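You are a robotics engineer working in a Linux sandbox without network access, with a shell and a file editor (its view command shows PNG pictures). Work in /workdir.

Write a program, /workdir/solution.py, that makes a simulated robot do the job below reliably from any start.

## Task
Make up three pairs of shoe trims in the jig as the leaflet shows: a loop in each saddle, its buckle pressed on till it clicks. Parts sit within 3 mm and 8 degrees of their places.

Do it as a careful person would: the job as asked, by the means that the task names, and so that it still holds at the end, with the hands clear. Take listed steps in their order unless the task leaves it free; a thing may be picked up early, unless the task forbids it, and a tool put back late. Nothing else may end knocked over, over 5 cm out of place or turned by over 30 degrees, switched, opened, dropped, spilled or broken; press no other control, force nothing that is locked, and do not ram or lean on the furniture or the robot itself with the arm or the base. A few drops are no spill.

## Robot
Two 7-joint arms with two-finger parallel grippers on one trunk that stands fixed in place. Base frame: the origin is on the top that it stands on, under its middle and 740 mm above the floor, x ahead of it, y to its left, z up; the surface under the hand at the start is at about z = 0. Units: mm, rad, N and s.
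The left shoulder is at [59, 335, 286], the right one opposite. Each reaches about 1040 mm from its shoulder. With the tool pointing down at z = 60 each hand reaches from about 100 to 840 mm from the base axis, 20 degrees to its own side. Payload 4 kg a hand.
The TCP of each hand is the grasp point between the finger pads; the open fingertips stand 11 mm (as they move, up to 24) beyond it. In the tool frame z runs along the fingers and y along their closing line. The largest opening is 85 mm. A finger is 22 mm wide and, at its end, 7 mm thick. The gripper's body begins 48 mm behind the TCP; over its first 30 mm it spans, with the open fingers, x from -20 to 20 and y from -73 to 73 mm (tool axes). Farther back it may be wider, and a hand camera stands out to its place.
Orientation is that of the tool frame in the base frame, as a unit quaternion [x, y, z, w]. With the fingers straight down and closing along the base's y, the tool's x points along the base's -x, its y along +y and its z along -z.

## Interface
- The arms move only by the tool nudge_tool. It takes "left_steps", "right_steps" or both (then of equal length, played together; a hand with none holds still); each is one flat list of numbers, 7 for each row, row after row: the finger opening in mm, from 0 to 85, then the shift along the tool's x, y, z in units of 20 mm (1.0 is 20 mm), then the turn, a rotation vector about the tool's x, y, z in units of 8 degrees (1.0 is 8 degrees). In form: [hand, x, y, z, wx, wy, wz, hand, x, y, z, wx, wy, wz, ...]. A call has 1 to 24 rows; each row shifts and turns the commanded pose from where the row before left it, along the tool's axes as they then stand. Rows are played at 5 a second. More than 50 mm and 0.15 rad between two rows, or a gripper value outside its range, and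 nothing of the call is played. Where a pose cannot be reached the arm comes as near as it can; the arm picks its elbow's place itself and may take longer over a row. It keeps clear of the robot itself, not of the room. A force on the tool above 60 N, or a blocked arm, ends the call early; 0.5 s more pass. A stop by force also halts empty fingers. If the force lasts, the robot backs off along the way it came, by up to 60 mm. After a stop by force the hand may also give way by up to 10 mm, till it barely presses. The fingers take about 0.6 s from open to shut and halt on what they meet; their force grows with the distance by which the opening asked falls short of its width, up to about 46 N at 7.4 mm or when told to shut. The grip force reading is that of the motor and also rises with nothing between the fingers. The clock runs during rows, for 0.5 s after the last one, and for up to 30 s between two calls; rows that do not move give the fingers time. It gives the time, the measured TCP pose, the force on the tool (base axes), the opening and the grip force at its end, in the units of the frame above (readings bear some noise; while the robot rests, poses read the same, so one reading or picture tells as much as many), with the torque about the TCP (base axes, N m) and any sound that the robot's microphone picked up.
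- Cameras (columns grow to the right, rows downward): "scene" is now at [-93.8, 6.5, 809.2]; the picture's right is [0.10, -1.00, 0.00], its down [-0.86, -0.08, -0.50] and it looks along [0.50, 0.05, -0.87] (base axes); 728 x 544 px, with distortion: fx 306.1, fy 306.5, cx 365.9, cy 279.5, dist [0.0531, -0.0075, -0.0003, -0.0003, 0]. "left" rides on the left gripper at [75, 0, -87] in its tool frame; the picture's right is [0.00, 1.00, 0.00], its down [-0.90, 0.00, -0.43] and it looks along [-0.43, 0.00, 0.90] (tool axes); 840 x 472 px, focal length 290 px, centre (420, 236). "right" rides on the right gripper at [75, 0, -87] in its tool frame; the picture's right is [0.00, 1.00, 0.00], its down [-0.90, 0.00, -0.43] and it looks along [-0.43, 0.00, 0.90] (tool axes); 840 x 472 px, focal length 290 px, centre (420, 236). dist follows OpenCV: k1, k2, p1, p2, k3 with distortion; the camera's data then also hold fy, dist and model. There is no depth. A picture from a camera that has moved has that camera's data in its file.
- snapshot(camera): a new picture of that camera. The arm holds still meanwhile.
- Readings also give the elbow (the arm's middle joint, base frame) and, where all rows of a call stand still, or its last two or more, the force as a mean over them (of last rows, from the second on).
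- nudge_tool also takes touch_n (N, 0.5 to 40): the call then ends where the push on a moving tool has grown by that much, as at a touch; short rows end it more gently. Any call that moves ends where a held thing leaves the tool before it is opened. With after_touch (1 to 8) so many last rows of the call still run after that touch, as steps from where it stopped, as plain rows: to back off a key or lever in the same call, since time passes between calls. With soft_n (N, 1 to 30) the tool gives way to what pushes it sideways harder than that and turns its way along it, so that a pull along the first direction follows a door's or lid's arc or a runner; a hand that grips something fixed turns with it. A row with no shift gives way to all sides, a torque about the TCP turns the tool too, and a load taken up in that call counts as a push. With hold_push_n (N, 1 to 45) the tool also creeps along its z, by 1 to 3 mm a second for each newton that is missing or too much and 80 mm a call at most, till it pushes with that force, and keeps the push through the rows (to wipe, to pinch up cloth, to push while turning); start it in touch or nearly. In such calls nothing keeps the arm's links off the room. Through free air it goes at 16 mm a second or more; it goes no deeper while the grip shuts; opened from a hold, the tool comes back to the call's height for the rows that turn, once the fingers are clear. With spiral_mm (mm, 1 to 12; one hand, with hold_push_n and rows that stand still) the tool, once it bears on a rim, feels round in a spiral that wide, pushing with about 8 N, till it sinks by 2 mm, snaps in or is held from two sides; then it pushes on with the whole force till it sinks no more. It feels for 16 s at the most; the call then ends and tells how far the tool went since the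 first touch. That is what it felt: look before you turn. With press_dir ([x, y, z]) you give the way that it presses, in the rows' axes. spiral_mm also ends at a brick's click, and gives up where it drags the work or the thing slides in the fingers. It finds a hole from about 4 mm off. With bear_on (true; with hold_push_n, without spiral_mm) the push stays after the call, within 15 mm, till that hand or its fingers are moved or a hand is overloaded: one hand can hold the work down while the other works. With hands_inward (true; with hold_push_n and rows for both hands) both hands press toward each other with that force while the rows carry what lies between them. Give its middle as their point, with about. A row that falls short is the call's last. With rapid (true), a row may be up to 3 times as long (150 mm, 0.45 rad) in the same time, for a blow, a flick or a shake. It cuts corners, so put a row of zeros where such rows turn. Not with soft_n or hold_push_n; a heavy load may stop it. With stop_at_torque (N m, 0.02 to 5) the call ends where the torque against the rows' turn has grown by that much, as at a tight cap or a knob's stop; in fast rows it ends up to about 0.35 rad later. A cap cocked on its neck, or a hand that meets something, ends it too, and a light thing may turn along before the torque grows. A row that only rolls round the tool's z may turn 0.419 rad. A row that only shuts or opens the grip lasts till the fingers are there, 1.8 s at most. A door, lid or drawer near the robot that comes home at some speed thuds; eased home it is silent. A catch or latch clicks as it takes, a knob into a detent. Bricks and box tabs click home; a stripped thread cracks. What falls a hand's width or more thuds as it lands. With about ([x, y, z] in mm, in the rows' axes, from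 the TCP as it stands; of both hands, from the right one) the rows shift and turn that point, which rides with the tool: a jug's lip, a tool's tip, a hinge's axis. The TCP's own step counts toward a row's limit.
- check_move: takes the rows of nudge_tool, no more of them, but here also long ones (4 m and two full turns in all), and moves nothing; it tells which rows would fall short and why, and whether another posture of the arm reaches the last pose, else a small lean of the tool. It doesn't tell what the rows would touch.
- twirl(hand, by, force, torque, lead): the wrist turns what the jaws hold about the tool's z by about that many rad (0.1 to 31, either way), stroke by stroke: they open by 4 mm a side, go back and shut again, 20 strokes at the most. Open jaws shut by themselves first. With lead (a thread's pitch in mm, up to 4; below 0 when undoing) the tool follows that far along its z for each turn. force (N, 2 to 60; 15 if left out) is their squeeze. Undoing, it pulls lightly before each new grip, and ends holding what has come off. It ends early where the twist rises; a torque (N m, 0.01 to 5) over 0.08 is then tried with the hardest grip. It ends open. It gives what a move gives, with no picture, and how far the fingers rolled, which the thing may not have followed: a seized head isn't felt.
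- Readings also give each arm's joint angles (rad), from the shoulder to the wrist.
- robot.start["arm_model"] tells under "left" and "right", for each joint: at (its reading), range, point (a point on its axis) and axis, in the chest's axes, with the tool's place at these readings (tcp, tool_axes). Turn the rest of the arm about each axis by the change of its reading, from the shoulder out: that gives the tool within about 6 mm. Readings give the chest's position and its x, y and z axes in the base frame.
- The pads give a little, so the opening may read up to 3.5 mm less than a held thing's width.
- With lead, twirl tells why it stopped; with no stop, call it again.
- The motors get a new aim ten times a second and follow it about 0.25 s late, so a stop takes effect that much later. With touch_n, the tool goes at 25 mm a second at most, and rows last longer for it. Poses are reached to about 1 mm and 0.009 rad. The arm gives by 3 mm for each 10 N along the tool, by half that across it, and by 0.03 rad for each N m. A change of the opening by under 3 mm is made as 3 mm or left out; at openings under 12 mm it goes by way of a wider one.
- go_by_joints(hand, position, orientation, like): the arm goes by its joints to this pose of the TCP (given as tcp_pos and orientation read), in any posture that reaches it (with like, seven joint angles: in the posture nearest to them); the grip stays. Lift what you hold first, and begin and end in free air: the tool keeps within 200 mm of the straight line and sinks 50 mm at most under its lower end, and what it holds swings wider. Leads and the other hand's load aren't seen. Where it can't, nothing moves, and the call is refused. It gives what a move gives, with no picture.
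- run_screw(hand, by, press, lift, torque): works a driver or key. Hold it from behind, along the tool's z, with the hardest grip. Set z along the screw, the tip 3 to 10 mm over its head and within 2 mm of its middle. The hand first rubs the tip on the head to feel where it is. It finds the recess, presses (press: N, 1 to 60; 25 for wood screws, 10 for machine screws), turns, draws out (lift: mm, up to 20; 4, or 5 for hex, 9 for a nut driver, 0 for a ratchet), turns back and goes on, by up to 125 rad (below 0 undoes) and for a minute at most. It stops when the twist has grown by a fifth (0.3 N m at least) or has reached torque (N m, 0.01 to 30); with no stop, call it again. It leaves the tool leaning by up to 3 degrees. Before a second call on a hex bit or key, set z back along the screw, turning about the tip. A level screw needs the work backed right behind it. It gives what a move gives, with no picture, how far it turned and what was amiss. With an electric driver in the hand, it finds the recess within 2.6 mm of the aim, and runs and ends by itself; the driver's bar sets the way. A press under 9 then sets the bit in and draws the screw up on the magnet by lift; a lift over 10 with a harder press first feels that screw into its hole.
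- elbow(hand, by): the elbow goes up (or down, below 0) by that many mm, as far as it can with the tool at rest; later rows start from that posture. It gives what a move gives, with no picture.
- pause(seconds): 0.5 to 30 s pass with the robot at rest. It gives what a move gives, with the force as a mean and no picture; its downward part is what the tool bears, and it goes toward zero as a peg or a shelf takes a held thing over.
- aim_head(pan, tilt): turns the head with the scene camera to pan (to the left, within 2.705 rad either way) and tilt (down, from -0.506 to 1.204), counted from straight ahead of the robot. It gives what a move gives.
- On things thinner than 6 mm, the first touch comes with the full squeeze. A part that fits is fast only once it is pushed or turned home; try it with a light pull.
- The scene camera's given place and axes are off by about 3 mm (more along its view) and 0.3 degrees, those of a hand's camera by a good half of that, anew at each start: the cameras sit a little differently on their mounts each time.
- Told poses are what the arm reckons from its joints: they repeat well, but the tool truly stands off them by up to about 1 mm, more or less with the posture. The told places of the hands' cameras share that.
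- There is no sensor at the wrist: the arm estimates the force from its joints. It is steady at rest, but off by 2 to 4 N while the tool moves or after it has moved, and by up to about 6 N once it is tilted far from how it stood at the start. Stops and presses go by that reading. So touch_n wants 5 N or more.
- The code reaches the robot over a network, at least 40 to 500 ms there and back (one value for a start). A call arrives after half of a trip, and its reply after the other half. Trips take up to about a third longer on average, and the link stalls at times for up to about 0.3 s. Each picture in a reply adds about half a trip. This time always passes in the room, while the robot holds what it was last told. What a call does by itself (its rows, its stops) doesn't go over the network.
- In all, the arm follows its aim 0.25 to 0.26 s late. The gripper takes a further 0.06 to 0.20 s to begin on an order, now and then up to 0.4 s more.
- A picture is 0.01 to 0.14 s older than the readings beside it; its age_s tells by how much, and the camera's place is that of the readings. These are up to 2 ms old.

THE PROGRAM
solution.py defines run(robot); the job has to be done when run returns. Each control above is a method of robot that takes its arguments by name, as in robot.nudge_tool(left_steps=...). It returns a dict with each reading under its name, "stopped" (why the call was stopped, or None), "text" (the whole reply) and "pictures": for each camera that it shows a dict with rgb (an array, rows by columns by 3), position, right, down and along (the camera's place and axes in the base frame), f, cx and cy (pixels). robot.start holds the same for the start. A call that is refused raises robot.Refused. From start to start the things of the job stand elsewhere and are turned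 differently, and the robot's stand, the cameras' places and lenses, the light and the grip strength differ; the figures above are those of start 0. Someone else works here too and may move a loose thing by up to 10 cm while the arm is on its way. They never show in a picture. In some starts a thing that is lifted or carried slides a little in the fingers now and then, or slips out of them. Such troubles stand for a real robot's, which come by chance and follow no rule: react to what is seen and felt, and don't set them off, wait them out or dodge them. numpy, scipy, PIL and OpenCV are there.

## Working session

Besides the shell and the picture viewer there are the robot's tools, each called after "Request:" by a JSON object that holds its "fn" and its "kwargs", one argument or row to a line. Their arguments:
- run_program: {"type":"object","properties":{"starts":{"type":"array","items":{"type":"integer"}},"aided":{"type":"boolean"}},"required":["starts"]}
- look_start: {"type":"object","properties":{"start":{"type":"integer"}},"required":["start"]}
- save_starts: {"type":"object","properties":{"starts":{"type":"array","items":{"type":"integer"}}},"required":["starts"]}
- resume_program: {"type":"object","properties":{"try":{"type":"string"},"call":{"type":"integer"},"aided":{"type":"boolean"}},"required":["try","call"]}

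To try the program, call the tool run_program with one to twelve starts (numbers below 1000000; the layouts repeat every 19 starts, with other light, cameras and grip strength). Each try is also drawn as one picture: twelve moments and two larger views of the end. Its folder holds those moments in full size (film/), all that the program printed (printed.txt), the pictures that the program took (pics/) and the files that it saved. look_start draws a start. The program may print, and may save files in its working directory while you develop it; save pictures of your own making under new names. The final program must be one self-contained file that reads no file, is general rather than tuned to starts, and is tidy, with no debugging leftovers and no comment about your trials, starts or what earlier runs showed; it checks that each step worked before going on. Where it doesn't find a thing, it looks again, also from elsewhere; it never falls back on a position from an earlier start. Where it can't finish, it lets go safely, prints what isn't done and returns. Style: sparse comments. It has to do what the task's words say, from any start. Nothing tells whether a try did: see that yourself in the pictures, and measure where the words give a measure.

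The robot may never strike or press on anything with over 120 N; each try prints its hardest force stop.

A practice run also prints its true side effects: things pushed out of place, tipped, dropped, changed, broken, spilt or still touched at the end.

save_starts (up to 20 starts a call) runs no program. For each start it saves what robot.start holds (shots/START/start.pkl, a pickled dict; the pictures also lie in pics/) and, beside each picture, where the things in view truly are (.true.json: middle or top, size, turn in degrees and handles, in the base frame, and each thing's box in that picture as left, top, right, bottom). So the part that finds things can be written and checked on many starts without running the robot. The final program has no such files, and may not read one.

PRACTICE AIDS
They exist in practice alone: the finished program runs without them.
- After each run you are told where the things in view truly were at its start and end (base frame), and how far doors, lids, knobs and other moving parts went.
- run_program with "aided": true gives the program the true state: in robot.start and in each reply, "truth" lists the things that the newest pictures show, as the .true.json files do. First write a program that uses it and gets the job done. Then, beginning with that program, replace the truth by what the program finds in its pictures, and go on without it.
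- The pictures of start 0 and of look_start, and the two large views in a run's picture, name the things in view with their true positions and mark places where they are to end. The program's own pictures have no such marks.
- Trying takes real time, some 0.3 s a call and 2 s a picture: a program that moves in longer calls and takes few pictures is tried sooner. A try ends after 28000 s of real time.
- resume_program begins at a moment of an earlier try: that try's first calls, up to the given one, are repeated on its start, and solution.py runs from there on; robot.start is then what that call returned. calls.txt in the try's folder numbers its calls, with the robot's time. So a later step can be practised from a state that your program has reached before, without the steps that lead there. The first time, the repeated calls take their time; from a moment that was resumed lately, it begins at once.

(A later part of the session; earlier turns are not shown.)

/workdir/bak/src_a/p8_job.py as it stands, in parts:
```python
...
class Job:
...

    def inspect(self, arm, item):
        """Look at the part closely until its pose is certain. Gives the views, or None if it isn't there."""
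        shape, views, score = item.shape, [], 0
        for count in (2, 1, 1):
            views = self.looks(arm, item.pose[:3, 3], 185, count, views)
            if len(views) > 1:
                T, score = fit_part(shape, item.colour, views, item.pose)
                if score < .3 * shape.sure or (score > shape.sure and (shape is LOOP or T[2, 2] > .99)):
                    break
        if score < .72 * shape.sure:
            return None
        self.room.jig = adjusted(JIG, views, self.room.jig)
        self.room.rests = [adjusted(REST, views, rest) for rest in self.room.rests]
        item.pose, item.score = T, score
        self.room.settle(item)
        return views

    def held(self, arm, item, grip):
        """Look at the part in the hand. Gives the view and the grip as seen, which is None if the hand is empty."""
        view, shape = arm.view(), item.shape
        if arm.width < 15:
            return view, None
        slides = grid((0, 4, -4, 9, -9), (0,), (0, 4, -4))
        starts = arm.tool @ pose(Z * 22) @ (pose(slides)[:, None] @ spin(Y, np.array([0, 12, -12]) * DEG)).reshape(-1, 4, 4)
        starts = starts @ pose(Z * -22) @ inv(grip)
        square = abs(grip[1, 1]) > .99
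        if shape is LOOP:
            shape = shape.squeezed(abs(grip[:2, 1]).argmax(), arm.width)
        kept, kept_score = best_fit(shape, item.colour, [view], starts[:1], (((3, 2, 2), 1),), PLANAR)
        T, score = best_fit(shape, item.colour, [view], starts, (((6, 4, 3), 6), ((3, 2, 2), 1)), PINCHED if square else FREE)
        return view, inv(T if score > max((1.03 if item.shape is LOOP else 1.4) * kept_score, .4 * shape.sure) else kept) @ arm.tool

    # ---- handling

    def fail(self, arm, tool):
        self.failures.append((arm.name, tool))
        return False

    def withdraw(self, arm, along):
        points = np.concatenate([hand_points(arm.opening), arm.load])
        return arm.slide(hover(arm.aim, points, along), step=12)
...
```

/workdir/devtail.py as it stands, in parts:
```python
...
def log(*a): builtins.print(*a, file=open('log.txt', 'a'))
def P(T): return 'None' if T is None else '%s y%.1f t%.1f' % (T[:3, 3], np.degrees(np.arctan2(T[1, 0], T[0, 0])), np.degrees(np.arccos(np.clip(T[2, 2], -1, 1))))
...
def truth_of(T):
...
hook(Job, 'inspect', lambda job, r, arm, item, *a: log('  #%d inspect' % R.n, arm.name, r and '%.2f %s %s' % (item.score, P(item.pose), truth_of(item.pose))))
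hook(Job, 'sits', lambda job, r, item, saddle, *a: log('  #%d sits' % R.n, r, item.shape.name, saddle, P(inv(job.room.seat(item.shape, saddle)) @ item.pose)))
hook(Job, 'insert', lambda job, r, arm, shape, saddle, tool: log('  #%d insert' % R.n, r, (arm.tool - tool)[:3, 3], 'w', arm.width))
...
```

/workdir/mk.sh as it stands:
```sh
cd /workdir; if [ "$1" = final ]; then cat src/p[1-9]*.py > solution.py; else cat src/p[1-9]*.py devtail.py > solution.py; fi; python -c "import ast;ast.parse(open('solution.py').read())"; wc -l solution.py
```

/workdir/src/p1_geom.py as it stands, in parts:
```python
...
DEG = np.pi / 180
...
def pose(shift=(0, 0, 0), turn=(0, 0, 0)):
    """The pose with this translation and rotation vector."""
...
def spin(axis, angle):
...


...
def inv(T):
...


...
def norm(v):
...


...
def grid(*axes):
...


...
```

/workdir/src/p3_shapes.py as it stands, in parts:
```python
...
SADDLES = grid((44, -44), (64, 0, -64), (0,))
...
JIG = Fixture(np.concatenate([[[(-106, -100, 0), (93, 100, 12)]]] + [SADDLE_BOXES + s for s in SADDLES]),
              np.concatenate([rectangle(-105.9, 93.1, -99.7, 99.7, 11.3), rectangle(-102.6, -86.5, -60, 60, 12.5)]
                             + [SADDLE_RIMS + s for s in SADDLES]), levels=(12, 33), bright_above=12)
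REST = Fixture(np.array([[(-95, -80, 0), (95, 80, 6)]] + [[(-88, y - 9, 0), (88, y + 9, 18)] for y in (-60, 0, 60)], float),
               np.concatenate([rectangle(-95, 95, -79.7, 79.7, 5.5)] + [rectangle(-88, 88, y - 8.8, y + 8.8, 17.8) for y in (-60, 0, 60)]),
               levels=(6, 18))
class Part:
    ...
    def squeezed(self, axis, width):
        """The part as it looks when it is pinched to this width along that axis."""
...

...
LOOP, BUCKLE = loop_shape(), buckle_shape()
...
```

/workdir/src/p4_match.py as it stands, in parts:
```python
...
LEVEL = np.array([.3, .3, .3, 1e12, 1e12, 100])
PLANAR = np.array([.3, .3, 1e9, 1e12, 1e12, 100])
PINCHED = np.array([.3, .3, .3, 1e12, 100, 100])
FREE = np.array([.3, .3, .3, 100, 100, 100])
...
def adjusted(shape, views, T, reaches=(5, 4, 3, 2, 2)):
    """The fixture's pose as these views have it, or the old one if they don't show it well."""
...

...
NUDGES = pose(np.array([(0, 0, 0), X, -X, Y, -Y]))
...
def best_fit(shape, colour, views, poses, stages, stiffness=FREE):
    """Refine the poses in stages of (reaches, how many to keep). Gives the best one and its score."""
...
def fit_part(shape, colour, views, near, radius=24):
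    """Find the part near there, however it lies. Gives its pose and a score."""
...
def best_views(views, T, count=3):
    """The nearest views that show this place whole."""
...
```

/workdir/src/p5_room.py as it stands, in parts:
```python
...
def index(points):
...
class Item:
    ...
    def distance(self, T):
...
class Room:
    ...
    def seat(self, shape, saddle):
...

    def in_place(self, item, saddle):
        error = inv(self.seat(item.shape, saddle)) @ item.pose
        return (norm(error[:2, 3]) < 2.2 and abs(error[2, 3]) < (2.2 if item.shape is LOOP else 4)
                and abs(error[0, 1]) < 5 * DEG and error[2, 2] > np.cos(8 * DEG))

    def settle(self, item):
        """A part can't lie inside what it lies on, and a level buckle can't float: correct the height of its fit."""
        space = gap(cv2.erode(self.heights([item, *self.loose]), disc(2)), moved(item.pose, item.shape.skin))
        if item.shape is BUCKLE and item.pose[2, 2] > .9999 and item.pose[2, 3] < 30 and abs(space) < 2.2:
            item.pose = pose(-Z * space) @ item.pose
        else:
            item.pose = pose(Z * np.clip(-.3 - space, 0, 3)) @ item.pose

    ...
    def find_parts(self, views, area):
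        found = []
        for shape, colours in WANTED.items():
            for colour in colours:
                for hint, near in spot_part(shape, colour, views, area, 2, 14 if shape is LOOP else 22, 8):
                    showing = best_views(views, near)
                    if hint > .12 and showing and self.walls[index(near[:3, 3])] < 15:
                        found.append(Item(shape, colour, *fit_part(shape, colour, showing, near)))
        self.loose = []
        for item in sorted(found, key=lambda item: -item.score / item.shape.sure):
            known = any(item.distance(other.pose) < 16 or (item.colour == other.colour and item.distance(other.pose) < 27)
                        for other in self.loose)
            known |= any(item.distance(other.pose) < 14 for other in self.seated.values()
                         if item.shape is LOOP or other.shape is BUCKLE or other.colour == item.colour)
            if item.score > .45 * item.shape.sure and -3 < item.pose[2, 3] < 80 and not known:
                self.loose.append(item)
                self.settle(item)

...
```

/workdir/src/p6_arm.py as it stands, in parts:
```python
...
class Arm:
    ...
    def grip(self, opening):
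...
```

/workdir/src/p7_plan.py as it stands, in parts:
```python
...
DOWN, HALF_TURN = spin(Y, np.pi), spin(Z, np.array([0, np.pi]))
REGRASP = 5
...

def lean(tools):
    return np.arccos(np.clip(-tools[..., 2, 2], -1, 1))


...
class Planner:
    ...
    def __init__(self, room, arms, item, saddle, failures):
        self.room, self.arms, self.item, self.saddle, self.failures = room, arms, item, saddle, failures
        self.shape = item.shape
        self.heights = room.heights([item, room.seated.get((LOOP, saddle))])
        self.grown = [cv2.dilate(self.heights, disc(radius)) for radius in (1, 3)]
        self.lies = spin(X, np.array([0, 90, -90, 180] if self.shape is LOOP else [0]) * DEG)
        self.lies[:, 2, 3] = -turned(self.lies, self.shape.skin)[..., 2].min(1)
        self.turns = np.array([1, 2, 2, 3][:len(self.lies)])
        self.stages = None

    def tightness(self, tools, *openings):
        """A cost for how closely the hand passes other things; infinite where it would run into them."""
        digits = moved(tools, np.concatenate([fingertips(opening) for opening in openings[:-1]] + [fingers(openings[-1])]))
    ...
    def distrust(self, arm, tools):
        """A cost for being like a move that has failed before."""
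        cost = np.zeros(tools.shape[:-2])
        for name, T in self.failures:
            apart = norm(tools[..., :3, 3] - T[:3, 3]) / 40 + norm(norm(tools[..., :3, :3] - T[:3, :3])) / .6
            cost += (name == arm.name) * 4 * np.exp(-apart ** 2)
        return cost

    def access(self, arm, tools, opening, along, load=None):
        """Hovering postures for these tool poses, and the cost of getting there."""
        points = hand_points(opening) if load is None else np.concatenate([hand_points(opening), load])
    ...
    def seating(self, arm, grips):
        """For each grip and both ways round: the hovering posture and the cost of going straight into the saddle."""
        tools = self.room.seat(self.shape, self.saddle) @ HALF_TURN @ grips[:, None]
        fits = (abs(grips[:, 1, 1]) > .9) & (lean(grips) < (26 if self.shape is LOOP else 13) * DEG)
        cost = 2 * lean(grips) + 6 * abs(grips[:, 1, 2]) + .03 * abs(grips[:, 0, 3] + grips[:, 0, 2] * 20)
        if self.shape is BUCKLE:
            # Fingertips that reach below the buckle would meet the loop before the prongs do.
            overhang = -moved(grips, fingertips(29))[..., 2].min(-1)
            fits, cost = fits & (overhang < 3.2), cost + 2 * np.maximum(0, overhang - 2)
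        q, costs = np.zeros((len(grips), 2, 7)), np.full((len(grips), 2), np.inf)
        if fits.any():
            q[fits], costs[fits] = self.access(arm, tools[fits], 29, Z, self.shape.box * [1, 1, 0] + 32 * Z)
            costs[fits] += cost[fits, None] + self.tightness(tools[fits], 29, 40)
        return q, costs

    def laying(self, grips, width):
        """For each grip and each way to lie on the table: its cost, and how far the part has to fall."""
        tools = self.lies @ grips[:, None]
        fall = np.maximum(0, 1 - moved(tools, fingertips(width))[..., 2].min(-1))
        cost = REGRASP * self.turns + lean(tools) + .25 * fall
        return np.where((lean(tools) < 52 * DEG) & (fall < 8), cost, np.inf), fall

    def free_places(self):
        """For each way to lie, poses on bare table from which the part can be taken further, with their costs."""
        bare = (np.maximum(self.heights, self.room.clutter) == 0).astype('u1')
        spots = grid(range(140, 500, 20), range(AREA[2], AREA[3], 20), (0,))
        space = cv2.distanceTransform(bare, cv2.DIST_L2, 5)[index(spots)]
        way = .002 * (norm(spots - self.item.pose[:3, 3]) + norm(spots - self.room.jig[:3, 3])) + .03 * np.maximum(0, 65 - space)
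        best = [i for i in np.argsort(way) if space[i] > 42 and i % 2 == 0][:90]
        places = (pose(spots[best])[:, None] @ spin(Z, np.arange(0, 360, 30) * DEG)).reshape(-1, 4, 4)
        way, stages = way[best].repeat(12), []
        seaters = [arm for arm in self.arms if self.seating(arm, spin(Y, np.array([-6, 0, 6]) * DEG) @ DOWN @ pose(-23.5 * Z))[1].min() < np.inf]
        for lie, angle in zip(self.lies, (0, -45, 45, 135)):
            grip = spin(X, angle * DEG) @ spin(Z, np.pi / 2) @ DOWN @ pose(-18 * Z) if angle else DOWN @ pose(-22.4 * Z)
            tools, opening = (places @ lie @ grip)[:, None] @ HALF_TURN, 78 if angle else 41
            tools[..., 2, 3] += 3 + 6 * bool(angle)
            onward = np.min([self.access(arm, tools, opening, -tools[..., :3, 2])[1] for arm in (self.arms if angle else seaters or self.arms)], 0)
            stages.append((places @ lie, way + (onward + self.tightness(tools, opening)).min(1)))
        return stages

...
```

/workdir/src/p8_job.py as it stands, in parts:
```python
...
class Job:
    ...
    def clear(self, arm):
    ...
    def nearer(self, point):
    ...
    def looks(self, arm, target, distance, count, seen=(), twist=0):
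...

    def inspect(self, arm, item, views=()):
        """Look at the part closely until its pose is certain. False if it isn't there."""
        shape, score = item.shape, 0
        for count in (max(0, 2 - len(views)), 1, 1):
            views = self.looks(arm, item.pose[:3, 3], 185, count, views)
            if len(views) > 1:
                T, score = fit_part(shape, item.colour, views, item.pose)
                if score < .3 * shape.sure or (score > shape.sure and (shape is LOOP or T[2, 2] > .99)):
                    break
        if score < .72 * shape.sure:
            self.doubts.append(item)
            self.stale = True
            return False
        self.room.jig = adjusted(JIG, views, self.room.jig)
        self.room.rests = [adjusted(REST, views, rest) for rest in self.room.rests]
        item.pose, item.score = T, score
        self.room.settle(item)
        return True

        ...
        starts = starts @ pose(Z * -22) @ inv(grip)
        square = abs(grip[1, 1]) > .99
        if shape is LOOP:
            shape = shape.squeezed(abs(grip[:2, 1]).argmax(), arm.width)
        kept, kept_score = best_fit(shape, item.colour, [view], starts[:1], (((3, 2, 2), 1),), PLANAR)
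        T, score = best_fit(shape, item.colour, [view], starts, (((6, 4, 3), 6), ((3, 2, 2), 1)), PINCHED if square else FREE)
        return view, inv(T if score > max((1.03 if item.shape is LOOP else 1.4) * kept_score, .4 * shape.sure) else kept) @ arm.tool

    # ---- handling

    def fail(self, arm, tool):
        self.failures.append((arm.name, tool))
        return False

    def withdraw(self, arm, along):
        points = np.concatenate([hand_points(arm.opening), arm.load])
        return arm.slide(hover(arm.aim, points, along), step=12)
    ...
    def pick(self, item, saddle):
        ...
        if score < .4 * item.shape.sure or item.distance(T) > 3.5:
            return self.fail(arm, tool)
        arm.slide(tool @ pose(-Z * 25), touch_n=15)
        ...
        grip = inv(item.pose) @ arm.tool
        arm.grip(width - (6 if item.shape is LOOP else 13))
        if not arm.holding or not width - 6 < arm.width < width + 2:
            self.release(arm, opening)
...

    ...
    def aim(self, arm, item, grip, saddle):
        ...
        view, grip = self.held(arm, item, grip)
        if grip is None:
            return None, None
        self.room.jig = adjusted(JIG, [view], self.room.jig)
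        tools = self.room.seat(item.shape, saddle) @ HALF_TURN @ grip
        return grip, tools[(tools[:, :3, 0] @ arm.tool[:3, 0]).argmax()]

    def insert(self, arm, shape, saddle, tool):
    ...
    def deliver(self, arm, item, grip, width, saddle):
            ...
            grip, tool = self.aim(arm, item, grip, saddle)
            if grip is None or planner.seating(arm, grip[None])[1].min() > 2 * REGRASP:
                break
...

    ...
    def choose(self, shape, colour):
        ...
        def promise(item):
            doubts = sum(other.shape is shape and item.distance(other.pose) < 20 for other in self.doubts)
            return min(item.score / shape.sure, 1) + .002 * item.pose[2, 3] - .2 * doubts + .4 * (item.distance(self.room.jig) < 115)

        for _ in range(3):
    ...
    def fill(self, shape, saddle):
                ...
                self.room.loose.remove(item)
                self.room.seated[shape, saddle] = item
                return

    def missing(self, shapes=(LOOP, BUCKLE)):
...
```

```bash
cd /workdir; cat > ed.py <<'E'
def sub(path, a, b):
    path='/workdir/src/'+path if not path.startswith('/') else path
    s=open(path).read(); assert s.count(a)==1,(path,a,s.count(a)); open(path,'w').write(s.replace(a,b))
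def between(path, a, b, new):
    path='/workdir/src/'+path if not path.startswith('/') else path
    s=open(path).read(); assert s.count(a)==1,(path,a,s.count(a)); i=s.index(a); j=s.index(b,i+1) if b else len(s); open(path,'w').write(s[:i]+new+s[j:])
E
python - <<'E'
from ed import *
sub('p7_plan.py','''        self.stages = None

''','''        self.stages = None
        self.at_best = {arm: self.seating(arm, PLAIN_GRIPS)[1].min() for arm in arms}

''')
sub('p7_plan.py','''

def lean(tools):''','''PLAIN_GRIPS = spin(Y, np.array([-6, 0, 6]) * DEG) @ DOWN @ pose(-23.5 * Z)


def lean(tools):''')
sub('p7_plan.py','''        seaters = [arm for arm in self.arms if self.seating(arm, spin(Y, np.array([-6, 0, 6]) * DEG) @ DOWN @ pose(-23.5 * Z))[1].min() < np.inf]
''','''        seaters = [arm for arm in self.arms if self.at_best[arm] < np.inf]
''')
sub('p7_plan.py','cost = REGRASP * self.turns + lean(tools) + .25 * fall','cost = REGRASP * self.turns + lean(tools) + .25 * fall + min(*self.at_best.values(), 20)')
sub('p7_plan.py','''    def laying(self''','''    def suits(self, arm, grip):
        """Whether this grip is good enough to seat the part with."""
        return grip is not None and self.seating(arm, grip[None])[1].min() < min(self.at_best.values()) + 2 * REGRASP

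    def laying(self''')
sub('p7_plan.py','fits & (overhang < 3.2)','fits & (overhang < 3.8)')
sub('p7_plan.py','''** 2)
        return cost

    def access''','''** 2)
        return np.minimum(cost, 8)

    def access''')
between('p5_room.py','    def in_place(','    def settle(','''    def in_place(self, item, saddle):
        error = inv(self.seat(item.shape, saddle)) @ item.pose
        return (norm(error[:2, 3]) < 2.2 and abs(error[2, 3]) < (2.3 if item.shape is LOOP else 4)
                and abs(error[0, 1]) < 5 * DEG and error[2, 2] > np.cos(8 * DEG))

    def taken_for_seated(self, item):
        """Whether this is only another sighting of a part that is already in the jig."""
        return any(item.distance(other.pose) < 14 for other in self.seated.values()
                   if item.shape is LOOP or other.shape is BUCKLE or other.colour == item.colour)

''')
between('p5_room.py','            known |= any(','                self.loose.append','''            if item.score > .45 * item.shape.sure and -3 < item.pose[2, 3] < 80 and not known and not self.taken_for_seated(item):
''')
between('p8_job.py','    def inspect(','    # ---- handling','''    def inspect(self, arm, item):
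        """Look at the part closely until its pose is certain. False if it isn't there."""
        shape, views, score = item.shape, [], 0
        for count in (2, 1, 1):
            views = self.looks(arm, item.pose[:3, 3], 185, count, views)
            if len(views) > 1:
                T, score = fit_part(shape, item.colour, views, item.pose)
                if score < .3 * shape.sure or (score > shape.sure and (shape is LOOP or T[2, 2] > .99)):
                    break
        if score < .72 * shape.sure or self.room.taken_for_seated(Item(shape, item.colour, T)):
            self.doubts.append(item)
            self.room.loose.remove(item)
            self.stale |= item.score > .72 * shape.sure
            return False
        self.room.jig = adjusted(JIG, views, self.room.jig)
        self.room.rests = [adjusted(REST, views, rest) for rest in self.room.rests]
        item.pose, item.score = T, score
        self.room.settle(item)
        return True

    def sits(self, item, saddle, views=()):
        """Whether the part is seen to be in its place."""
        for count in (max(0, 2 - len(views)), 1, 1):
            views = self.looks(self.active, self.room.seat(item.shape, saddle)[:3, 3], 185, count, views)
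            if len(views) > 1:
                self.room.jig = adjusted(JIG, views, self.room.jig)
                starts = self.room.seat(item.shape, saddle) @ NUDGES
                item.pose, score = best_fit(item.shape, item.colour, views, starts, (((4, 3, 3, 2, 2), 1),), LEVEL)
                if score > .55 * item.shape.sure and self.room.in_place(item, saddle):
                    return True
        self.stale = True
        return False

    def audit(self):
        """Look over the jig; whatever is no longer in its place has to be found and seated again."""
        seated = self.room.seated
        views = self.looks(self.nearer(self.room.jig[:3, 3]), self.room.jig[:3, 3] + 30 * Z, 200, 3, twist=2)
        for shape, saddle in itertools.product((BUCKLE, LOOP), range(len(SADDLES))):
            item = seated.get((shape, saddle))
            if item and (shape is BUCKLE or (BUCKLE, saddle) not in seated):
                if not self.sits(item, saddle, best_views(views, item.pose)):
                    del seated[shape, saddle]

    def held(self, arm, item, grip):
        """Look at the part in the hand. Gives the view and the grip as seen, which is None if the hand is empty."""
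        view, shape, stages = arm.view(), item.shape, (((6, 4, 3), 6), ((3, 2, 2), 1))
        if not arm.holding:
            return view, None
        if shape is BUCKLE:
            # One view hardly tells a buckle's depth, and so near the fingertips it can only slide along its length.
            starts = arm.tool @ inv(grip) @ pose(grid((0, 3, -3, 7, -7), (0,), (0,)))
            T, score = best_fit(shape, item.colour, [view], starts, stages, PLANAR)
            return view, inv(T) @ arm.tool if score > .3 * shape.sure else grip
        slides = pose(grid((0, 4, -4, 9, -9), (0,), (0, 4, -4)))[:, None] @ spin(Y, np.array([0, 12, -12]) * DEG)
        starts = arm.tool @ pose(Z * 22) @ slides.reshape(-1, 4, 4) @ pose(Z * -22) @ inv(grip)
        shape = shape.squeezed(abs(grip[:2, 1]).argmax(), arm.width)
        kept, kept_score = best_fit(shape, item.colour, [view], starts[:1], (((3, 2, 2), 1),), PLANAR)
        T, score = best_fit(shape, item.colour, [view], starts, stages, PINCHED if abs(grip[1, 1]) > .99 else FREE)
        return view, inv(T if score > max(1.03 * kept_score, .4 * shape.sure) else kept) @ arm.tool

''')
sub('p8_job.py','''            if grip is None:
                break
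            (q,), (cost,) = planner.seating(arm, grip[None])
            if cost.min() > 2 * REGRASP:
                break
''','''            if not planner.suits(arm, grip):
                break
            (q,), (cost,) = planner.seating(arm, grip[None])
''')
sub('p8_job.py','if grip is None or planner.seating(arm, grip[None])[1].min() > 2 * REGRASP:','if not planner.suits(arm, grip):')
sub('p8_job.py','arm.grip(width - (6 if item.shape is LOOP else 13))','arm.grip(width - (12 if item.shape is BUCKLE else 6 if width < 40 else 9))')
sub('p8_job.py','not width - 6 < arm.width < width + 2','not width - 8 < arm.width < width + 2')
sub('p8_job.py','''            return min(item.score / shape.sure, 1) + .002 * item.pose[2, 3] - .2 * doubts + .4 * (item.distance(self.room.jig) < 115)
''','''            in_the_way = item.score > .8 * shape.sure and item.distance(self.room.jig) < 115
            return min(item.score / shape.sure, 1) + .002 * item.pose[2, 3] - .2 * doubts + .4 * in_the_way
''')
sub('p8_job.py','''                self.room.seated[shape, saddle] = item
''','''                self.room.seated[shape, saddle] = item
                self.failures.clear()
''')
sub('/workdir/devtail.py',"log('  #%d sits' % R.n, r, item.shape.name, saddle, P(inv(job.room.seat(item.shape, saddle)) @ item.pose))","log('  #%d sits' % R.n, r, item.shape.name, saddle, P(inv(job.room.seat(item.shape, saddle)) @ item.pose), truth_of(item.pose))")
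E
sh mk.sh
```

```text
1481 solution.py
```

Request:
{"fn": "run_program", "kwargs": {
  "starts": [1,2,3,5,8,13],
  "aided": true
}}

```text
start 1: the program ran to its end; ended at 6252 s after 2748 calls; force stops 1, the hardest at 60 N; side effects: none; picture: runs/024_start1/film.png
truly, at the start (base frame, mm): slotted loop middle [167.0, 132.0, 6.0], turned 88.0 degrees; slotted loop middle [208.0, 238.0, 9.0], turned 158.0 degrees; slotted loop middle [353.0, 213.0, 12.0], turned 179.0 degrees; slotted loop middle [168.0, 397.0, 6.0], turned -167.0 degrees; slotted loop middle [443.0, 381.0, 6.0], turned -35.0 degrees; slotted loop middle [206.0, 37.0, 18.0], turned -92.0 degrees; pronged buckle middle [157.0, -175.0, 23.0], turned -3.0 degrees; pronged buckle middle [249.0, -57.0, 23.0], turned -2.0 degrees; pronged buckle middle [160.0, -55.0, 23.0], turned -1.0 degrees; pronged buckle middle [248.0, -116.0, 23.0], turned 0.0 degrees; pronged buckle middle [158.0, -115.0, 23.0], turned 1.0 degrees; pronged buckle middle [247.0, -176.0, 23.0], turned 2.0 degrees; leaflet middle [529.0, 34.0, 133.0], turned -91.0 degrees; buckle rest middle [203.0, -116.0, 9.0], turned -91.0 degrees; punch stand middle [330.0, 560.0, 22.0], turned -90.0 degrees; loop rest middle [305.0, 320.0, 9.0], turned -90.0 degrees
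truly, at the end (base frame, mm): slotted loop middle [159.0, 22.0, 15.0], turned -151.0 degrees; slotted loop middle [355.0, 164.0, 32.0], turned -180.0 degrees; slotted loop middle [359.0, -61.0, 15.0], turned -28.0 degrees; slotted loop middle [267.0, 100.0, 32.0], turned -180.0 degrees; slotted loop middle [267.0, 36.0, 32.0], turned -180.0 degrees; slotted loop middle [355.0, 36.0, 32.0], turned -180.0 degrees; pronged buckle middle [333.0, 134.0, 20.0], turned -171.0 degrees; pronged buckle middle [355.0, 164.0, 38.0], turned 179.0 degrees; pronged buckle middle [267.0, 100.0, 38.0], turned 0.0 degrees; pronged buckle middle [248.0, -116.0, 23.0], turned 0.0 degrees; pronged buckle middle [267.0, 36.0, 38.0], turned 0.0 degrees; pronged buckle middle [355.0, 36.0, 38.0], turned 0.0 degrees; gauge peg middle [305.0, 560.0, 45.0], turned -90.0 degrees; fine hole punch middle [305.0, 604.0, 34.0], turned -90.0 degrees; wide hole punch middle [355.0, 604.0, 34.0], turned -90.0 degrees; fine hole punch middle [355.0, 560.0, 34.0], turned -90.0 degrees
Not done: the black loop of the far row.
Not done: the tan loop of the near row.
Not done: the silver buckle of the far row.
Not done: the black buckle of the near row.

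start 2: the program ran to its end; ended at 2237 s after 1060 calls; force stops 1, the hardest at 60 N; side effects: none; picture: runs/024_start2/film.png
truly, at the start (base frame, mm): slotted loop middle [236.0, 313.0, 6.0], turned 64.0 degrees; slotted loop middle [171.0, 153.0, 6.0], turned -87.0 degrees; slotted loop middle [238.0, 128.0, 24.0], turned -92.0 degrees; slotted loop middle [436.0, 47.0, 6.0], turned -63.0 degrees; slotted loop middle [308.0, 288.0, 6.0], turned 94.0 degrees; slotted loop middle [368.0, 151.0, 24.0], turned -18.0 degrees; pronged buckle middle [253.0, -378.0, 23.0], turned 29.0 degrees; pronged buckle middle [268.0, -229.0, 23.0], turned 30.0 degrees; pronged buckle middle [191.0, -275.0, 23.0], turned 31.0 degrees; pronged buckle middle [299.0, -280.0, 23.0], turned 32.0 degrees; pronged buckle middle [222.0, -326.0, 23.0], turned 33.0 degrees; pronged buckle middle [330.0, -332.0, 23.0], turned 34.0 degrees; leaflet middle [603.0, -59.0, 133.0], turned -85.0 degrees; buckle rest middle [260.0, -303.0, 9.0], turned -59.0 degrees; loop rest middle [319.0, 159.0, 9.0], turned -90.0 degrees; leather swatch middle [357.0, -700.0, 19.0], turned -90.0 degrees
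truly, at the end (base frame, mm): slotted loop middle [355.0, 14.0, 32.0], turned 0.0 degrees; slotted loop middle [267.0, 14.0, 32.0], turned 0.0 degrees; slotted loop middle [355.0, -50.0, 32.0], turned -180.0 degrees; slotted loop middle [267.0, -50.0, 32.0], turned 0.0 degrees; slotted loop middle [267.0, -114.0, 32.0], turned 0.0 degrees; slotted loop middle [355.0, -114.0, 32.0], turned 0.0 degrees; pronged buckle middle [355.0, 14.0, 38.0], turned 180.0 degrees; pronged buckle middle [267.0, 14.0, 38.0], turned 0.0 degrees; pronged buckle middle [355.0, -50.0, 38.0], turned 0.0 degrees; pronged buckle middle [306.0, -298.0, 11.0], turned 35.0 degrees; pronged buckle middle [267.0, -114.0, 38.0], turned 0.0 degrees; pronged buckle middle [355.0, -114.0, 38.0], turned 1.0 degrees; fine hole punch middle [305.0, 454.0, 34.0], turned -90.0 degrees; wide hole punch middle [355.0, 454.0, 34.0], turned -90.0 degrees; leather swatch middle [279.0, -700.0, 19.0], turned -90.0 degrees; leather swatch middle [357.0, -700.0, 19.0], turned -90.0 degrees
Not done: the silver buckle of the near row.

start 3: the program ran to its end; ended at 914 s after 447 calls; force stops 1, the hardest at 60 N; side effects: none; picture: runs/024_start3/film.png
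truly, at the start (base frame, mm): slotted loop middle [140.0, 267.0, 15.0], turned -176.0 degrees; slotted loop middle [369.0, 338.0, 9.0], turned 137.0 degrees; slotted loop middle [159.0, 153.0, 12.0], turned -173.0 degrees; slotted loop middle [224.0, 185.0, 15.0], turned -85.0 degrees; slotted loop middle [219.0, 387.0, 6.0], turned 159.0 degrees; slotted loop middle [312.0, 165.0, 15.0], turned 79.0 degrees; pronged buckle middle [222.0, -277.0, 23.0], turned 10.0 degrees; pronged buckle middle [286.0, -141.0, 23.0], turned 11.0 degrees; pronged buckle middle [198.0, -159.0, 23.0], turned 12.0 degrees; pronged buckle middle [298.0, -200.0, 23.0], turned 13.0 degrees; pronged buckle middle [210.0, -218.0, 23.0], turned 14.0 degrees; pronged buckle middle [310.0, -258.0, 23.0], turned 15.0 degrees; leaflet middle [509.0, 7.0, 133.0], turned -93.0 degrees; loop rest middle [255.0, 270.0, 9.0], turned -90.0 degrees; buckle rest middle [254.0, -209.0, 9.0], turned -78.0 degrees; gauge peg middle [305.0, 466.0, 45.0], turned -90.0 degrees
truly, at the end (base frame, mm): slotted loop middle [306.0, 114.0, 32.0], turned -180.0 degrees; slotted loop middle [217.0, 114.0, 32.0], turned 180.0 degrees; slotted loop middle [217.0, 50.0, 32.0], turned 180.0 degrees; slotted loop middle [305.0, 50.0, 32.0], turned 0.0 degrees; slotted loop middle [217.0, -14.0, 32.0], turned -180.0 degrees; slotted loop middle [305.0, -14.0, 32.0], turned 0.0 degrees; pronged buckle middle [306.0, 114.0, 38.0], turned 0.0 degrees; pronged buckle middle [217.0, 114.0, 38.0], turned 0.0 degrees; pronged buckle middle [305.0, 50.0, 38.0], turned 0.0 degrees; pronged buckle middle [217.0, 50.0, 38.0], turned 1.0 degrees; pronged buckle middle [217.0, -14.0, 38.0], turned 0.0 degrees; pronged buckle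 middle [305.0, -14.0, 38.0], turned 1.0 degrees; wide hole punch middle [305.0, 554.0, 34.0], turned -90.0 degrees; fine hole punch middle [255.0, 554.0, 34.0], turned -90.0 degrees; gauge peg middle [255.0, 510.0, 45.0], turned -90.0 degrees; fine hole punch middle [305.0, 510.0, 34.0], turned -90.0 degrees
All six trims are made up.

start 5: the program ran to its end; ended at 922 s after 466 calls; force stops 0; side effects: none; picture: runs/024_start5/film.png
truly, at the start (base frame, mm): slotted loop middle [137.0, -57.0, 12.0], turned 138.0 degrees; slotted loop middle [146.0, 156.0, 6.0], turned 72.0 degrees; slotted loop middle [225.0, 233.0, 15.0], turned -116.0 degrees; slotted loop middle [333.0, 290.0, 6.0], turned 173.0 degrees; slotted loop middle [141.0, 20.0, 12.0], turned 3.0 degrees; slotted loop middle [253.0, 157.0, 24.0], turned 170.0 degrees; pronged buckle middle [185.0, -356.0, 23.0], turned -6.0 degrees; pronged buckle middle [284.0, -243.0, 23.0], turned -5.0 degrees; pronged buckle middle [194.0, -237.0, 23.0], turned -4.0 degrees; pronged buckle middle [280.0, -303.0, 23.0], turned -3.0 degrees; pronged buckle middle [190.0, -297.0, 23.0], turned -2.0 degrees; pronged buckle middle [275.0, -363.0, 23.0], turned -1.0 degrees; leaflet middle [534.0, -40.0, 133.0], turned -80.0 degrees; leather swatch middle [307.0, -700.0, 19.0], turned -90.0 degrees; buckle rest middle [235.0, -300.0, 9.0], turned -94.0 degrees; leather swatch middle [229.0, -700.0, 19.0], turned -90.0 degrees
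truly, at the end (base frame, mm): slotted loop middle [305.0, 14.0, 32.0], turned -180.0 degrees; slotted loop middle [217.0, 14.0, 32.0], turned 0.0 degrees; slotted loop middle [305.0, -50.0, 32.0], turned -180.0 degrees; slotted loop middle [217.0, -50.0, 32.0], turned -180.0 degrees; slotted loop middle [217.0, -114.0, 32.0], turned 0.0 degrees; slotted loop middle [305.0, -114.0, 32.0], turned 180.0 degrees; pronged buckle middle [305.0, 14.0, 38.0], turned 0.0 degrees; pronged buckle middle [217.0, 14.0, 38.0], turned 0.0 degrees; pronged buckle middle [217.0, -50.0, 38.0], turned 0.0 degrees; pronged buckle middle [305.0, -50.0, 38.0], turned 0.0 degrees; pronged buckle middle [305.0, -114.0, 38.0], turned 1.0 degrees; pronged buckle middle [217.0, -114.0, 38.0], turned 0.0 degrees; wide hole punch middle [305.0, 454.0, 34.0], turned -90.0 degrees; fine hole punch middle [255.0, 454.0, 34.0], turned -90.0 degrees; leather swatch middle [307.0, -700.0, 19.0], turned -90.0 degrees; leather swatch middle [229.0, -700.0, 19.0], turned -90.0 degrees
All six trims are made up.

start 8: the program ran to its end; ended at 2027 s after 1046 calls; force stops 0; side effects: none; picture: runs/024_start8/film.png
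truly, at the start (base frame, mm): slotted loop middle [165.0, 306.0, 6.0], turned 104.0 degrees; slotted loop middle [469.0, 400.0, 12.0], turned 97.0 degrees; slotted loop middle [391.0, 260.0, 15.0], turned 59.0 degrees; slotted loop middle [413.0, 171.0, 12.0], turned 111.0 degrees; slotted loop middle [216.0, 450.0, 6.0], turned -44.0 degrees; slotted loop middle [484.0, 299.0, 9.0], turned 73.0 degrees; pronged buckle middle [284.0, -230.0, 23.0], turned 23.0 degrees; pronged buckle middle [314.0, -83.0, 23.0], turned 24.0 degrees; pronged buckle middle [233.0, -121.0, 23.0], turned 25.0 degrees; pronged buckle middle [340.0, -137.0, 23.0], turned 26.0 degrees; pronged buckle middle [259.0, -175.0, 23.0], turned 27.0 degrees; pronged buckle middle [365.0, -191.0, 23.0], turned 28.0 degrees; loop rest middle [372.0, 347.0, 9.0], turned -92.0 degrees; leaflet middle [578.0, 13.0, 133.0], turned -88.0 degrees; gauge peg middle [355.0, 516.0, 45.0], turned -90.0 degrees; buckle rest middle [299.0, -156.0, 9.0], turned -65.0 degrees
truly, at the end (base frame, mm): slotted loop middle [267.0, 164.0, 32.0], turned -180.0 degrees; slotted loop middle [355.0, 164.0, 32.0], turned 0.0 degrees; slotted loop middle [355.0, 100.0, 32.0], turned -180.0 degrees; slotted loop middle [268.0, 100.0, 32.0], turned -180.0 degrees; slotted loop middle [355.0, 36.0, 32.0], turned 0.0 degrees; slotted loop middle [267.0, 36.0, 32.0], turned 0.0 degrees; pronged buckle middle [267.0, 164.0, 38.0], turned 0.0 degrees; pronged buckle middle [355.0, 164.0, 38.0], turned 1.0 degrees; pronged buckle middle [235.0, -132.0, 11.0], turned 25.0 degrees; pronged buckle middle [355.0, 100.0, 38.0], turned 0.0 degrees; pronged buckle middle [267.0, 36.0, 38.0], turned 0.0 degrees; pronged buckle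 middle [355.0, 36.0, 38.0], turned 0.0 degrees; gauge peg middle [305.0, 560.0, 45.0], turned -90.0 degrees; fine hole punch middle [305.0, 604.0, 34.0], turned -90.0 degrees; wide hole punch middle [355.0, 604.0, 34.0], turned -90.0 degrees; fine hole punch middle [355.0, 560.0, 34.0], turned -90.0 degrees
Not done: the silver buckle of the near row.

start 13: the program ran to its end; ended at 2240 s after 1017 calls; force stops 6, the hardest at 60 N; side effects: none; picture: runs/024_start13/film.png
truly, at the start (base frame, mm): slotted loop middle [413.0, -313.0, 13.0], turned -107.0 degrees; slotted loop middle [395.0, -124.0, 6.0], turned 108.0 degrees; slotted loop middle [134.0, -398.0, 6.0], turned 7.0 degrees; slotted loop middle [319.0, -190.0, 13.0], turned -1.0 degrees; slotted loop middle [144.0, -114.0, 6.0], turned -124.0 degrees; slotted loop middle [254.0, -120.0, 16.0], turned 83.0 degrees; pronged buckle middle [161.0, -568.0, 23.0], turned -22.0 degrees; pronged buckle middle [287.0, -486.0, 23.0], turned -21.0 degrees; pronged buckle middle [202.0, -455.0, 23.0], turned -20.0 degrees; pronged buckle middle [266.0, -543.0, 23.0], turned -19.0 degrees; pronged buckle middle [181.0, -512.0, 23.0], turned -18.0 degrees; pronged buckle middle [245.0, -599.0, 23.0], turned -17.0 degrees; leather swatch middle [123.0, -950.0, 19.0], turned -90.0 degrees; leaflet middle [575.0, -254.0, 133.0], turned -86.0 degrees; leather swatch middle [201.0, -950.0, 19.0], turned -90.0 degrees; gauge peg middle [355.0, 116.0, 45.0], turned -90.0 degrees
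truly, at the end (base frame, mm): slotted loop middle [355.0, -236.0, 32.0], turned -180.0 degrees; slotted loop middle [267.0, -236.0, 32.0], turned 180.0 degrees; slotted loop middle [267.0, -300.0, 32.0], turned 0.0 degrees; slotted loop middle [355.0, -300.0, 32.0], turned 0.0 degrees; slotted loop middle [355.0, -364.0, 32.0], turned 180.0 degrees; slotted loop middle [267.0, -364.0, 32.0], turned 0.0 degrees; pronged buckle middle [267.0, -236.0, 38.0], turned 1.0 degrees; pronged buckle middle [355.0, -236.0, 38.0], turned 0.0 degrees; pronged buckle middle [267.0, -300.0, 38.0], turned 1.0 degrees; pronged buckle middle [355.0, -300.0, 38.0], turned 1.0 degrees; pronged buckle middle [267.0, -364.0, 39.0], turned 0.0 degrees; pronged buckle middle [355.0, -364.0, 38.0], turned 0.0 degrees; buckle rest middle [224.0, -527.0, 9.0], turned -110.0 degrees; leaflet middle [609.0, 390.0, 133.0], turned -90.0 degrees
Not done: the red loop of the near row.
Not done: the gold buckle of the near row.
```

```bash
cd /workdir; grep END runs/024_*/log.txt; cat > an <<'E'
#!/bin/sh
# anomalies: an RUN from to maxlines
/workdir/lg $1 ${2:-0} ${3:-99999} 5000 ${5:-140} | grep -v "held w\|deliver True\|lower h\|sank and\|sits True\|insert True\|pick False\|heard: snap\|press True\|deliver False" | sed 's/err \[/e[/; s/inspect /i /; s/choose //; s/SURVEY.*/SURVEY/' | head -${4:-60}
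E
chmod +x an; ./an 024_start1 0 900 110
```

```text
runs/024_start1/log.txt:END calls 2748 time 6252 real 5767
runs/024_start13/log.txt:END calls 1017 time 2240 real 2431
runs/024_start2/log.txt:END calls 1060 time 2237 real 2300
runs/024_start3/log.txt:END calls 447 time 914 real 1050
runs/024_start5/log.txt:END calls 466 time 922 real 1057
runs/024_start8/log.txt:END calls 1046 time 2027 real 2095
#39 t87 SURVEY
#39 t87 tan loop [208.7 237.4 10.4] y155.8 t14.6
 #44 i left 0.79 [207.8 238.1 9.1] y157.8 t13.2 e[-0.2 0.1 0.1] -0.2 tilt 13
 #52 pick left w29 lean 23
#64 t162 black loop [354.5 211.9 11.7] y-1.5 t152.6
 #68 i left 0.69 [352.1 212.5 11.8] y-1.8 t151.8 e[-0.9 -0.5 -0.2] -0.8 tilt 153
 #76 pick left w66 lean 14
 REFUSED 79 go_by_joints [380.2 -47.9 97.7] it found no way there; nothing moved
 #79 FAIL lay_aside 1251 left [380.2 -47.9 21.7] y-87.5 t130.0 at [329.1 88. 154.4] w 60.0
 #79 FAIL lay_aside 1251 left [149.4 214.2 21.7] y32.5 t130.0 at [329.1 88. 154.4] w 60.0
 #86 laid [360. -60. 14.5] y150.0 t90.0
#86 t211 black loop [360. -60. 14.5] y150.0 t90.0
 #96 i left False
 #96 pick None
#117 t270 SURVEY
#117 t270 black loop [167.2 398.2 5.5] y13.4 t1.1
 #122 i left 0.80 [167.6 396.7 6.2] y12.8 t1.5 e[-0.4 -0.3 0.2] -0.2 tilt 0
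 #122 pick None
#122 t299 black loop [167.6 396.7 6.2] y12.8 t1.5
 #126 i left 0.79 [167.5 396.7 5.9] y12.6 t0.3 e[-0.5 -0.3 -0.1] -0.4 tilt 0
 #126 pick None
#126 t306 black loop [167.5 396.7 5.9] y12.6 t0.3
 #130 i left 0.78 [167.6 396.7 5.9] y12.7 t0.3 e[-0.4 -0.3 -0.1] -0.3 tilt 0
 #130 pick None
#130 t312 black loop [167.6 396.7 5.9] y12.7 t0.3
 #134 i left 0.81 [167.4 396.6 6.1] y12.8 t0.5 e[-0.6 -0.4 0.1] -0.2 tilt 0
 #134 pick None
#134 t318 black loop [167.4 396.6 6.1] y12.8 t0.5
 #138 i left 0.78 [167.5 396.8 6.3] y12.7 t0.4 e[-0.5 -0.2 0.3] -0.3 tilt 0
 #138 pick None
#159 t362 SURVEY
#159 t362 black loop [429.4 576. 35.6] y86.7 t159.8
 #171 i left False
 #171 pick None
#192 t444 SURVEY
#192 t444 black loop [434.7 591.8 21.2] y88.7 t6.7
 #204 i left False
 #204 pick None
#226 t524 SURVEY
#248 t574 SURVEY
#269 t626 SURVEY
#269 t626 black loop [432.6 590.5 16.7] y89.0 t172.2
 #281 i left False
 #281 pick None
#303 t708 SURVEY
#325 t759 SURVEY
#325 t759 black loop None
#346 t809 SURVEY
#346 t809 red loop [206.1 34.9 20.1] y88.2 t1.7
 #350 i right 0.90 [207.1 35.9 18.2] y87.8 t0.3 e[1.1 -1.1 0.2] -0.2 tilt 0
 #359 pick right w66 lean 0
 #366 laid [140. 20. 6.] y30.0 t0.0
#366 t866 red loop [140. 20. 6.] y30.0 t0.0
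 #370 i right 0.89 [140.2 21. 6.1] y30.3 t0.4 e[1.2 -1. 0.1] 0.3 tilt 0
 #379 pick right w29 lean 0
 #395 sits False loop 2 [4. 0. 0.5] y0.0 t0.0 e[1.3 -1.6 0.5] -0.1 tilt 0
#416 t966 SURVEY
#416 t966 red loop [356.2 35. 32.6] y-0.1 t1.4
 #420 i left 0.83 [353.4 35.3 33.5] y-0.3 t3.1 e[-1.6 -0.7 1.5] -0.3 tilt 0
 #428 pick left w29 lean 3
#440 t1019 tan loop [165.7 131.4 6.1] y86.4 t170.8
 #445 i left 0.74 [166.2 131.6 6. ] y87.3 t176.6 e[-0.8 -0.4 -0. ] -0.7 tilt 178
 #453 pick left w66 lean 6
 #460 laid [140. 60. 6.] y180.0 t180.0
#460 t1064 tan loop [140. 60. 6.] y180.0 t180.0
 #464 i left 0.68 [139.2 57.9 5.7] y0.4 t178.6 e[-0.8 -1.1 -0.3] -0.6 tilt 180
 #472 pick left w66 lean 1
 #479 laid [140. 60. 6.3] y180.0 t180.0
#479 t1112 tan loop [140. 60. 6.3] y180.0 t180.0
 #483 i left 0.67 [139.1 56.4 5.9] y178.2 t178.4 e[-0.9 -0.6 -0.1] -0.8 tilt 178
 #491 pick left w66 lean 1
 #492 FAIL lay_aside 1251 left [140.1 63.5 18.8] y-89.3 t178.0 at [140.8 56.8 98.2] w 60.3
 #492 FAIL lay_aside 1251 left [137. 61.8 18.8] y-29.3 t178.0 at [140.8 56.8 98.2] w 60.3
 #492 FAIL lay_aside 1251 left [138.4 103.1 18.8] y-59.3 t178.0 at [140.8 56.8 98.2] w 60.3
 #492 FAIL lay_aside 1251 left [136.9 58.4 18.8] y30.7 t178.0 at [140.8 56.8 98.2] w 60.3
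 #492 FAIL lay_aside 1251 left [136.5 20.1 18.8] y0.7 t178.0 at [140.8 56.8 98.2] w 60.3
 #497 FAIL put_back 1262 left [139.6 60. 18. ] y-91.1 t177.8 at [141.7 58.9 92.7] w 74.5
 #497 laid [139.1 56.4 5.9] y178.2 t178.4
#497 t1151 tan loop [139.1 56.4 5.9] y178.2 t178.4
 #501 i left 0.77 [138.2 61.4 6.2] y178.1 t178.1 e[-0.8 -0.6 0.2] -0.9 tilt 179
 #506 FAIL pick 1217 left [137.6 45.6 21.4] y-91.6 t139.8 at [135.3 -15.1 92.3] w 79.2
#506 t1165 tan loop [138.2 61.4 6.2] y178.1 t178.1
 #510 i left 0.69 [138.5 61.1 5.9] y178.3 t178.8 e[-0.5 -0.9 -0.1] -0.7 tilt 179
 #519 pick left w66 lean 1
 #526 laid [140. 60. 6.] y-120.0 t180.0
#526 t1223 tan loop [140. 60. 6.] y-120.0 t180.0
 #532 i right 0.79 [141.3 58.4 5.8] y-119.5 t177.9 e[1.3 -0.6 -0.2] -0.5 tilt 178
 #540 pick right w66 lean 2
 #547 laid [140. 60. 6.] y-120.0 t180.0
#547 t1275 tan loop [140. 60. 6.] y-120.0 t180.0
 #551 i right 0.75 [141. 59.2 6. ] y58.0 t178.8 e[1. -1.8 -0. ] -1.0 tilt 179
 #560 pick right w66 lean 41
 REFUSED 563 go_by_joints [145.2 68.2 100.6] it found no way there; nothing moved
 #563 FAIL lay_aside 1251 right [145.2 68.2 24.6] y-28.4 t130.9 at [174.5 -39. 150. ] w 60.0
 #563 FAIL lay_aside 1251 right [151.3 34.5 24.6] y-58.4 t130.9 at [174.5 -39. 150. ] w 60.0
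 REFUSED 564 go_by_joints [351.3 -165.5 190.6] it found no way there; nothing moved
 #564 FAIL lay_aside 1251 right [351.3 -165.5 24.6] y-58.4 t130.9 at [174.5 -39. 150. ] w 60.0
 #564 FAIL lay_aside 1251 right [360.3 -156.9 24.6] y91.6 t130.9 at [174.5 -39. 150. ] w 60.0
 REFUSED 565 go_by_joints [366.3 -28.3 166.4] it found no way there; nothing moved
 #565 FAIL lay_aside 1251 right [359.7 -203.1 24.6] y-88.4 t130.9 at [174.5 -39. 150. ] w 60.0
 #567   7 (right hand): the held thing left the tool; the commanded pose is now the measured one 
 #570 FAIL put_back 1262 right [149.1 53.7 23.1] y-30.4 t140.2 at [196.1 20.8 96.4] w 73.9
 #570 laid [141. 59.2 6. ] y58.0 t178.8
#570 t1322 tan loop [141. 59.2 6. ] y58.0 t178.8
 #576 i right 0.77 [135.8 53.7 5.7] y52.3 t179.7 e[1.8 -1.3 -0.3] 0.3 tilt 180
 #585 pick right w66 lean 42
 REFUSED 587 go_by_joints [405.9 0.7 315. ] it found no way there; nothing moved
 #587 FAIL lay_aside 1251 right [359.6 -202.4 26.8] y91.5 t130.1 at [167.6 27.7 98.4] w 60.0
 REFUSED 588 go_by_joints [309.4 -14.2 200.8] it found no way there; nothing moved
 #588 FAIL lay_aside 1251 right [390.9 -245. 26.8] y121.5 t130.1 at [167.6 27.7 98.4] w 60.0
```

```bash
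cd /workdir; for s in 3 5; do echo == $s; ./an 024_start$s 0 9999 200 120 | grep -v " i left 0\| i right 0\|lean [0-9]$\|^#.*\(loop\|buckle\) \[" ; done; echo == 2;  ./an 024_start2 0 9999 300 130 | grep -v " i left 0\| i right 0" | tail -n +14 | head -60
```

```text
== 3
#41 t84 SURVEY
 REFUSED 44 go_by_joints [70.3 446. 491.5] it found no way there; nothing moved
 #82 pick left w29 lean 18
 #183 pick left w29 lean 17
#201 t396 AUDIT missing [('buckle', 0), ('buckle', 1), ('buckle', 2), ('buckle', 3), ('buckle', 4), ('buckle', 5)]
 #247   3 (left hand): the force on the tool passed its limit at 60 N (the readings are from after the stop); the comman
 #249 FAIL pick 1227 left [199. -158.2 45.7] y-167.7 t176.6 at [202.5 -159.7 98.4] w 41.6
 #284  2  6 (left hand): the held thing left the tool; the commanded pose is now the measured one 
 #321  2  5 (right hand): the held thing left the tool; the commanded pose is now the measured one 
 #358  2  5 (right hand): the held thing left the tool; the commanded pose is now the measured one 
 #398  2  5 (right hand): the held thing left the tool; the commanded pose is now the measured one 
#445 t908 AUDIT missing []
END calls 447 time 914 real 1050
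== 5
#40 t81 SURVEY
 #53 pick right w29 lean 12
 #89 laid [400. -220. 6.] y-60.0 t0.0
 #153 pick left w29 lean 15
 #206 pick right w29 lean 12
#224 t420 AUDIT missing [('buckle', 0), ('buckle', 1), ('buckle', 2), ('buckle', 3), ('buckle', 4), ('buckle', 5)]
 #382  2  6 (right hand): the held thing left the tool; the commanded pose is now the measured one 
 #457  2  5 (right hand): the held thing left the tool; the commanded pose is now the measured one 
#464 t916 AUDIT missing []
END calls 466 time 922 real 1057
== 2
 #137 pick left w29 lean 1
 #143 insert False [0.8 0.2 2.8] w 25.9
#155 t331 red loop [367.6 150.9 25. ] y161.6 t1.7
 #169 pick left w29 lean 0
#181 t374 tan loop [170.8 151.6 6.7] y92.8 t0.8
 #194 pick left w29 lean 11
#206 t419 black loop [435.3 46.5 6. ] y117.1 t0.5
 #220 pick left w29 lean 1
#232 t462 red loop [308.5 286.8 6.6] y94.1 t0.4
 #247 pick left w29 lean 2
#276 t545 AUDIT missing [('buckle', 0), ('buckle', 1), ('buckle', 2), ('buckle', 3), ('buckle', 4), ('buckle', 5)]
#276 t545 black buckle [254.5 -375. 19.4] y28.5 t0.0
 #288 pick right w29 lean 12
 #295 laid [400. -220. 6.3] y60.0 t0.0
#295 t581 black buckle [400. -220. 6.3] y60.0 t0.0
 #312 pick right w29 lean 0
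 #335  2  5 (right hand): the held thing left the tool; the commanded pose is now the measured one 
#336 t674 silver buckle [299.4 -277.5 23.7] y32.8 t3.3
 #350 FAIL pick 1227 right [299.7 -279.3 45.7] y30.5 t177.9 at [301.2 -278.6 99.5] w 42.5
#350 t696 silver buckle [299.1 -279.6 24.1] y30.5 t3.9
 #358 pick None
#358 t707 silver buckle [189.5 -272.8 22.7] y30.5 t0.0
 #376 pick left w29 lean 0
 #398  2  6 (left hand): the held thing left the tool; the commanded pose is now the measured one 
#399 t804 gold buckle [329.6 -329.2 22.7] y34.5 t0.0
 #412 pick right w29 lean 0
 #419  10  3 (right hand): the force on the tool passed its limit at 60 N (the readings are from after the stop); the commanded po
 #435  2  6 (right hand): the held thing left the tool; the commanded pose is now the measured one 
#436 t875 black buckle [267.5 -225.8 23.9] y28.6 t4.6
 #448 pick right w29 lean 6
#472 t952 silver buckle [305.3 -296.7 12.2] y34.8 t0.0
 #480 pick None
#480 t969 silver buckle [305.7 -296.6 14.1] y32.7 t0.0
 #489 pick None
#510 t1018 SURVEY
#510 t1018 silver buckle [306.4 -296.5 10.7] y34.0 t0.0
 #520 i right False
 #520 pick None
#541 t1083 SURVEY
#541 t1083 silver buckle [234.5 445.3 23.3] y85.6 t46.0
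 #545 i left False
 #545 pick None
#566 t1139 SURVEY
#566 t1139 silver buckle [307.5 -298.6 9.7] y31.8 t4.1
 #570 pick None
#591 t1191 SURVEY
#612 t1236 SURVEY
#612 t1236 silver buckle [235. 442.6 24.4] y151.8 t37.0
 #617 i left False
 #617 pick None
#638 t1296 SURVEY
#659 t1342 SURVEY
#680 t1386 SURVEY
#680 t1386 silver buckle [235.2 442.7 24.8] y153.1 t36.7
 #685 i left False
 #685 pick None
#706 t1446 SURVEY
#727 t1493 SURVEY
#748 t1537 SURVEY
#748 t1537 silver buckle [235. 443.1 23.9] y149.6 t36.1
```

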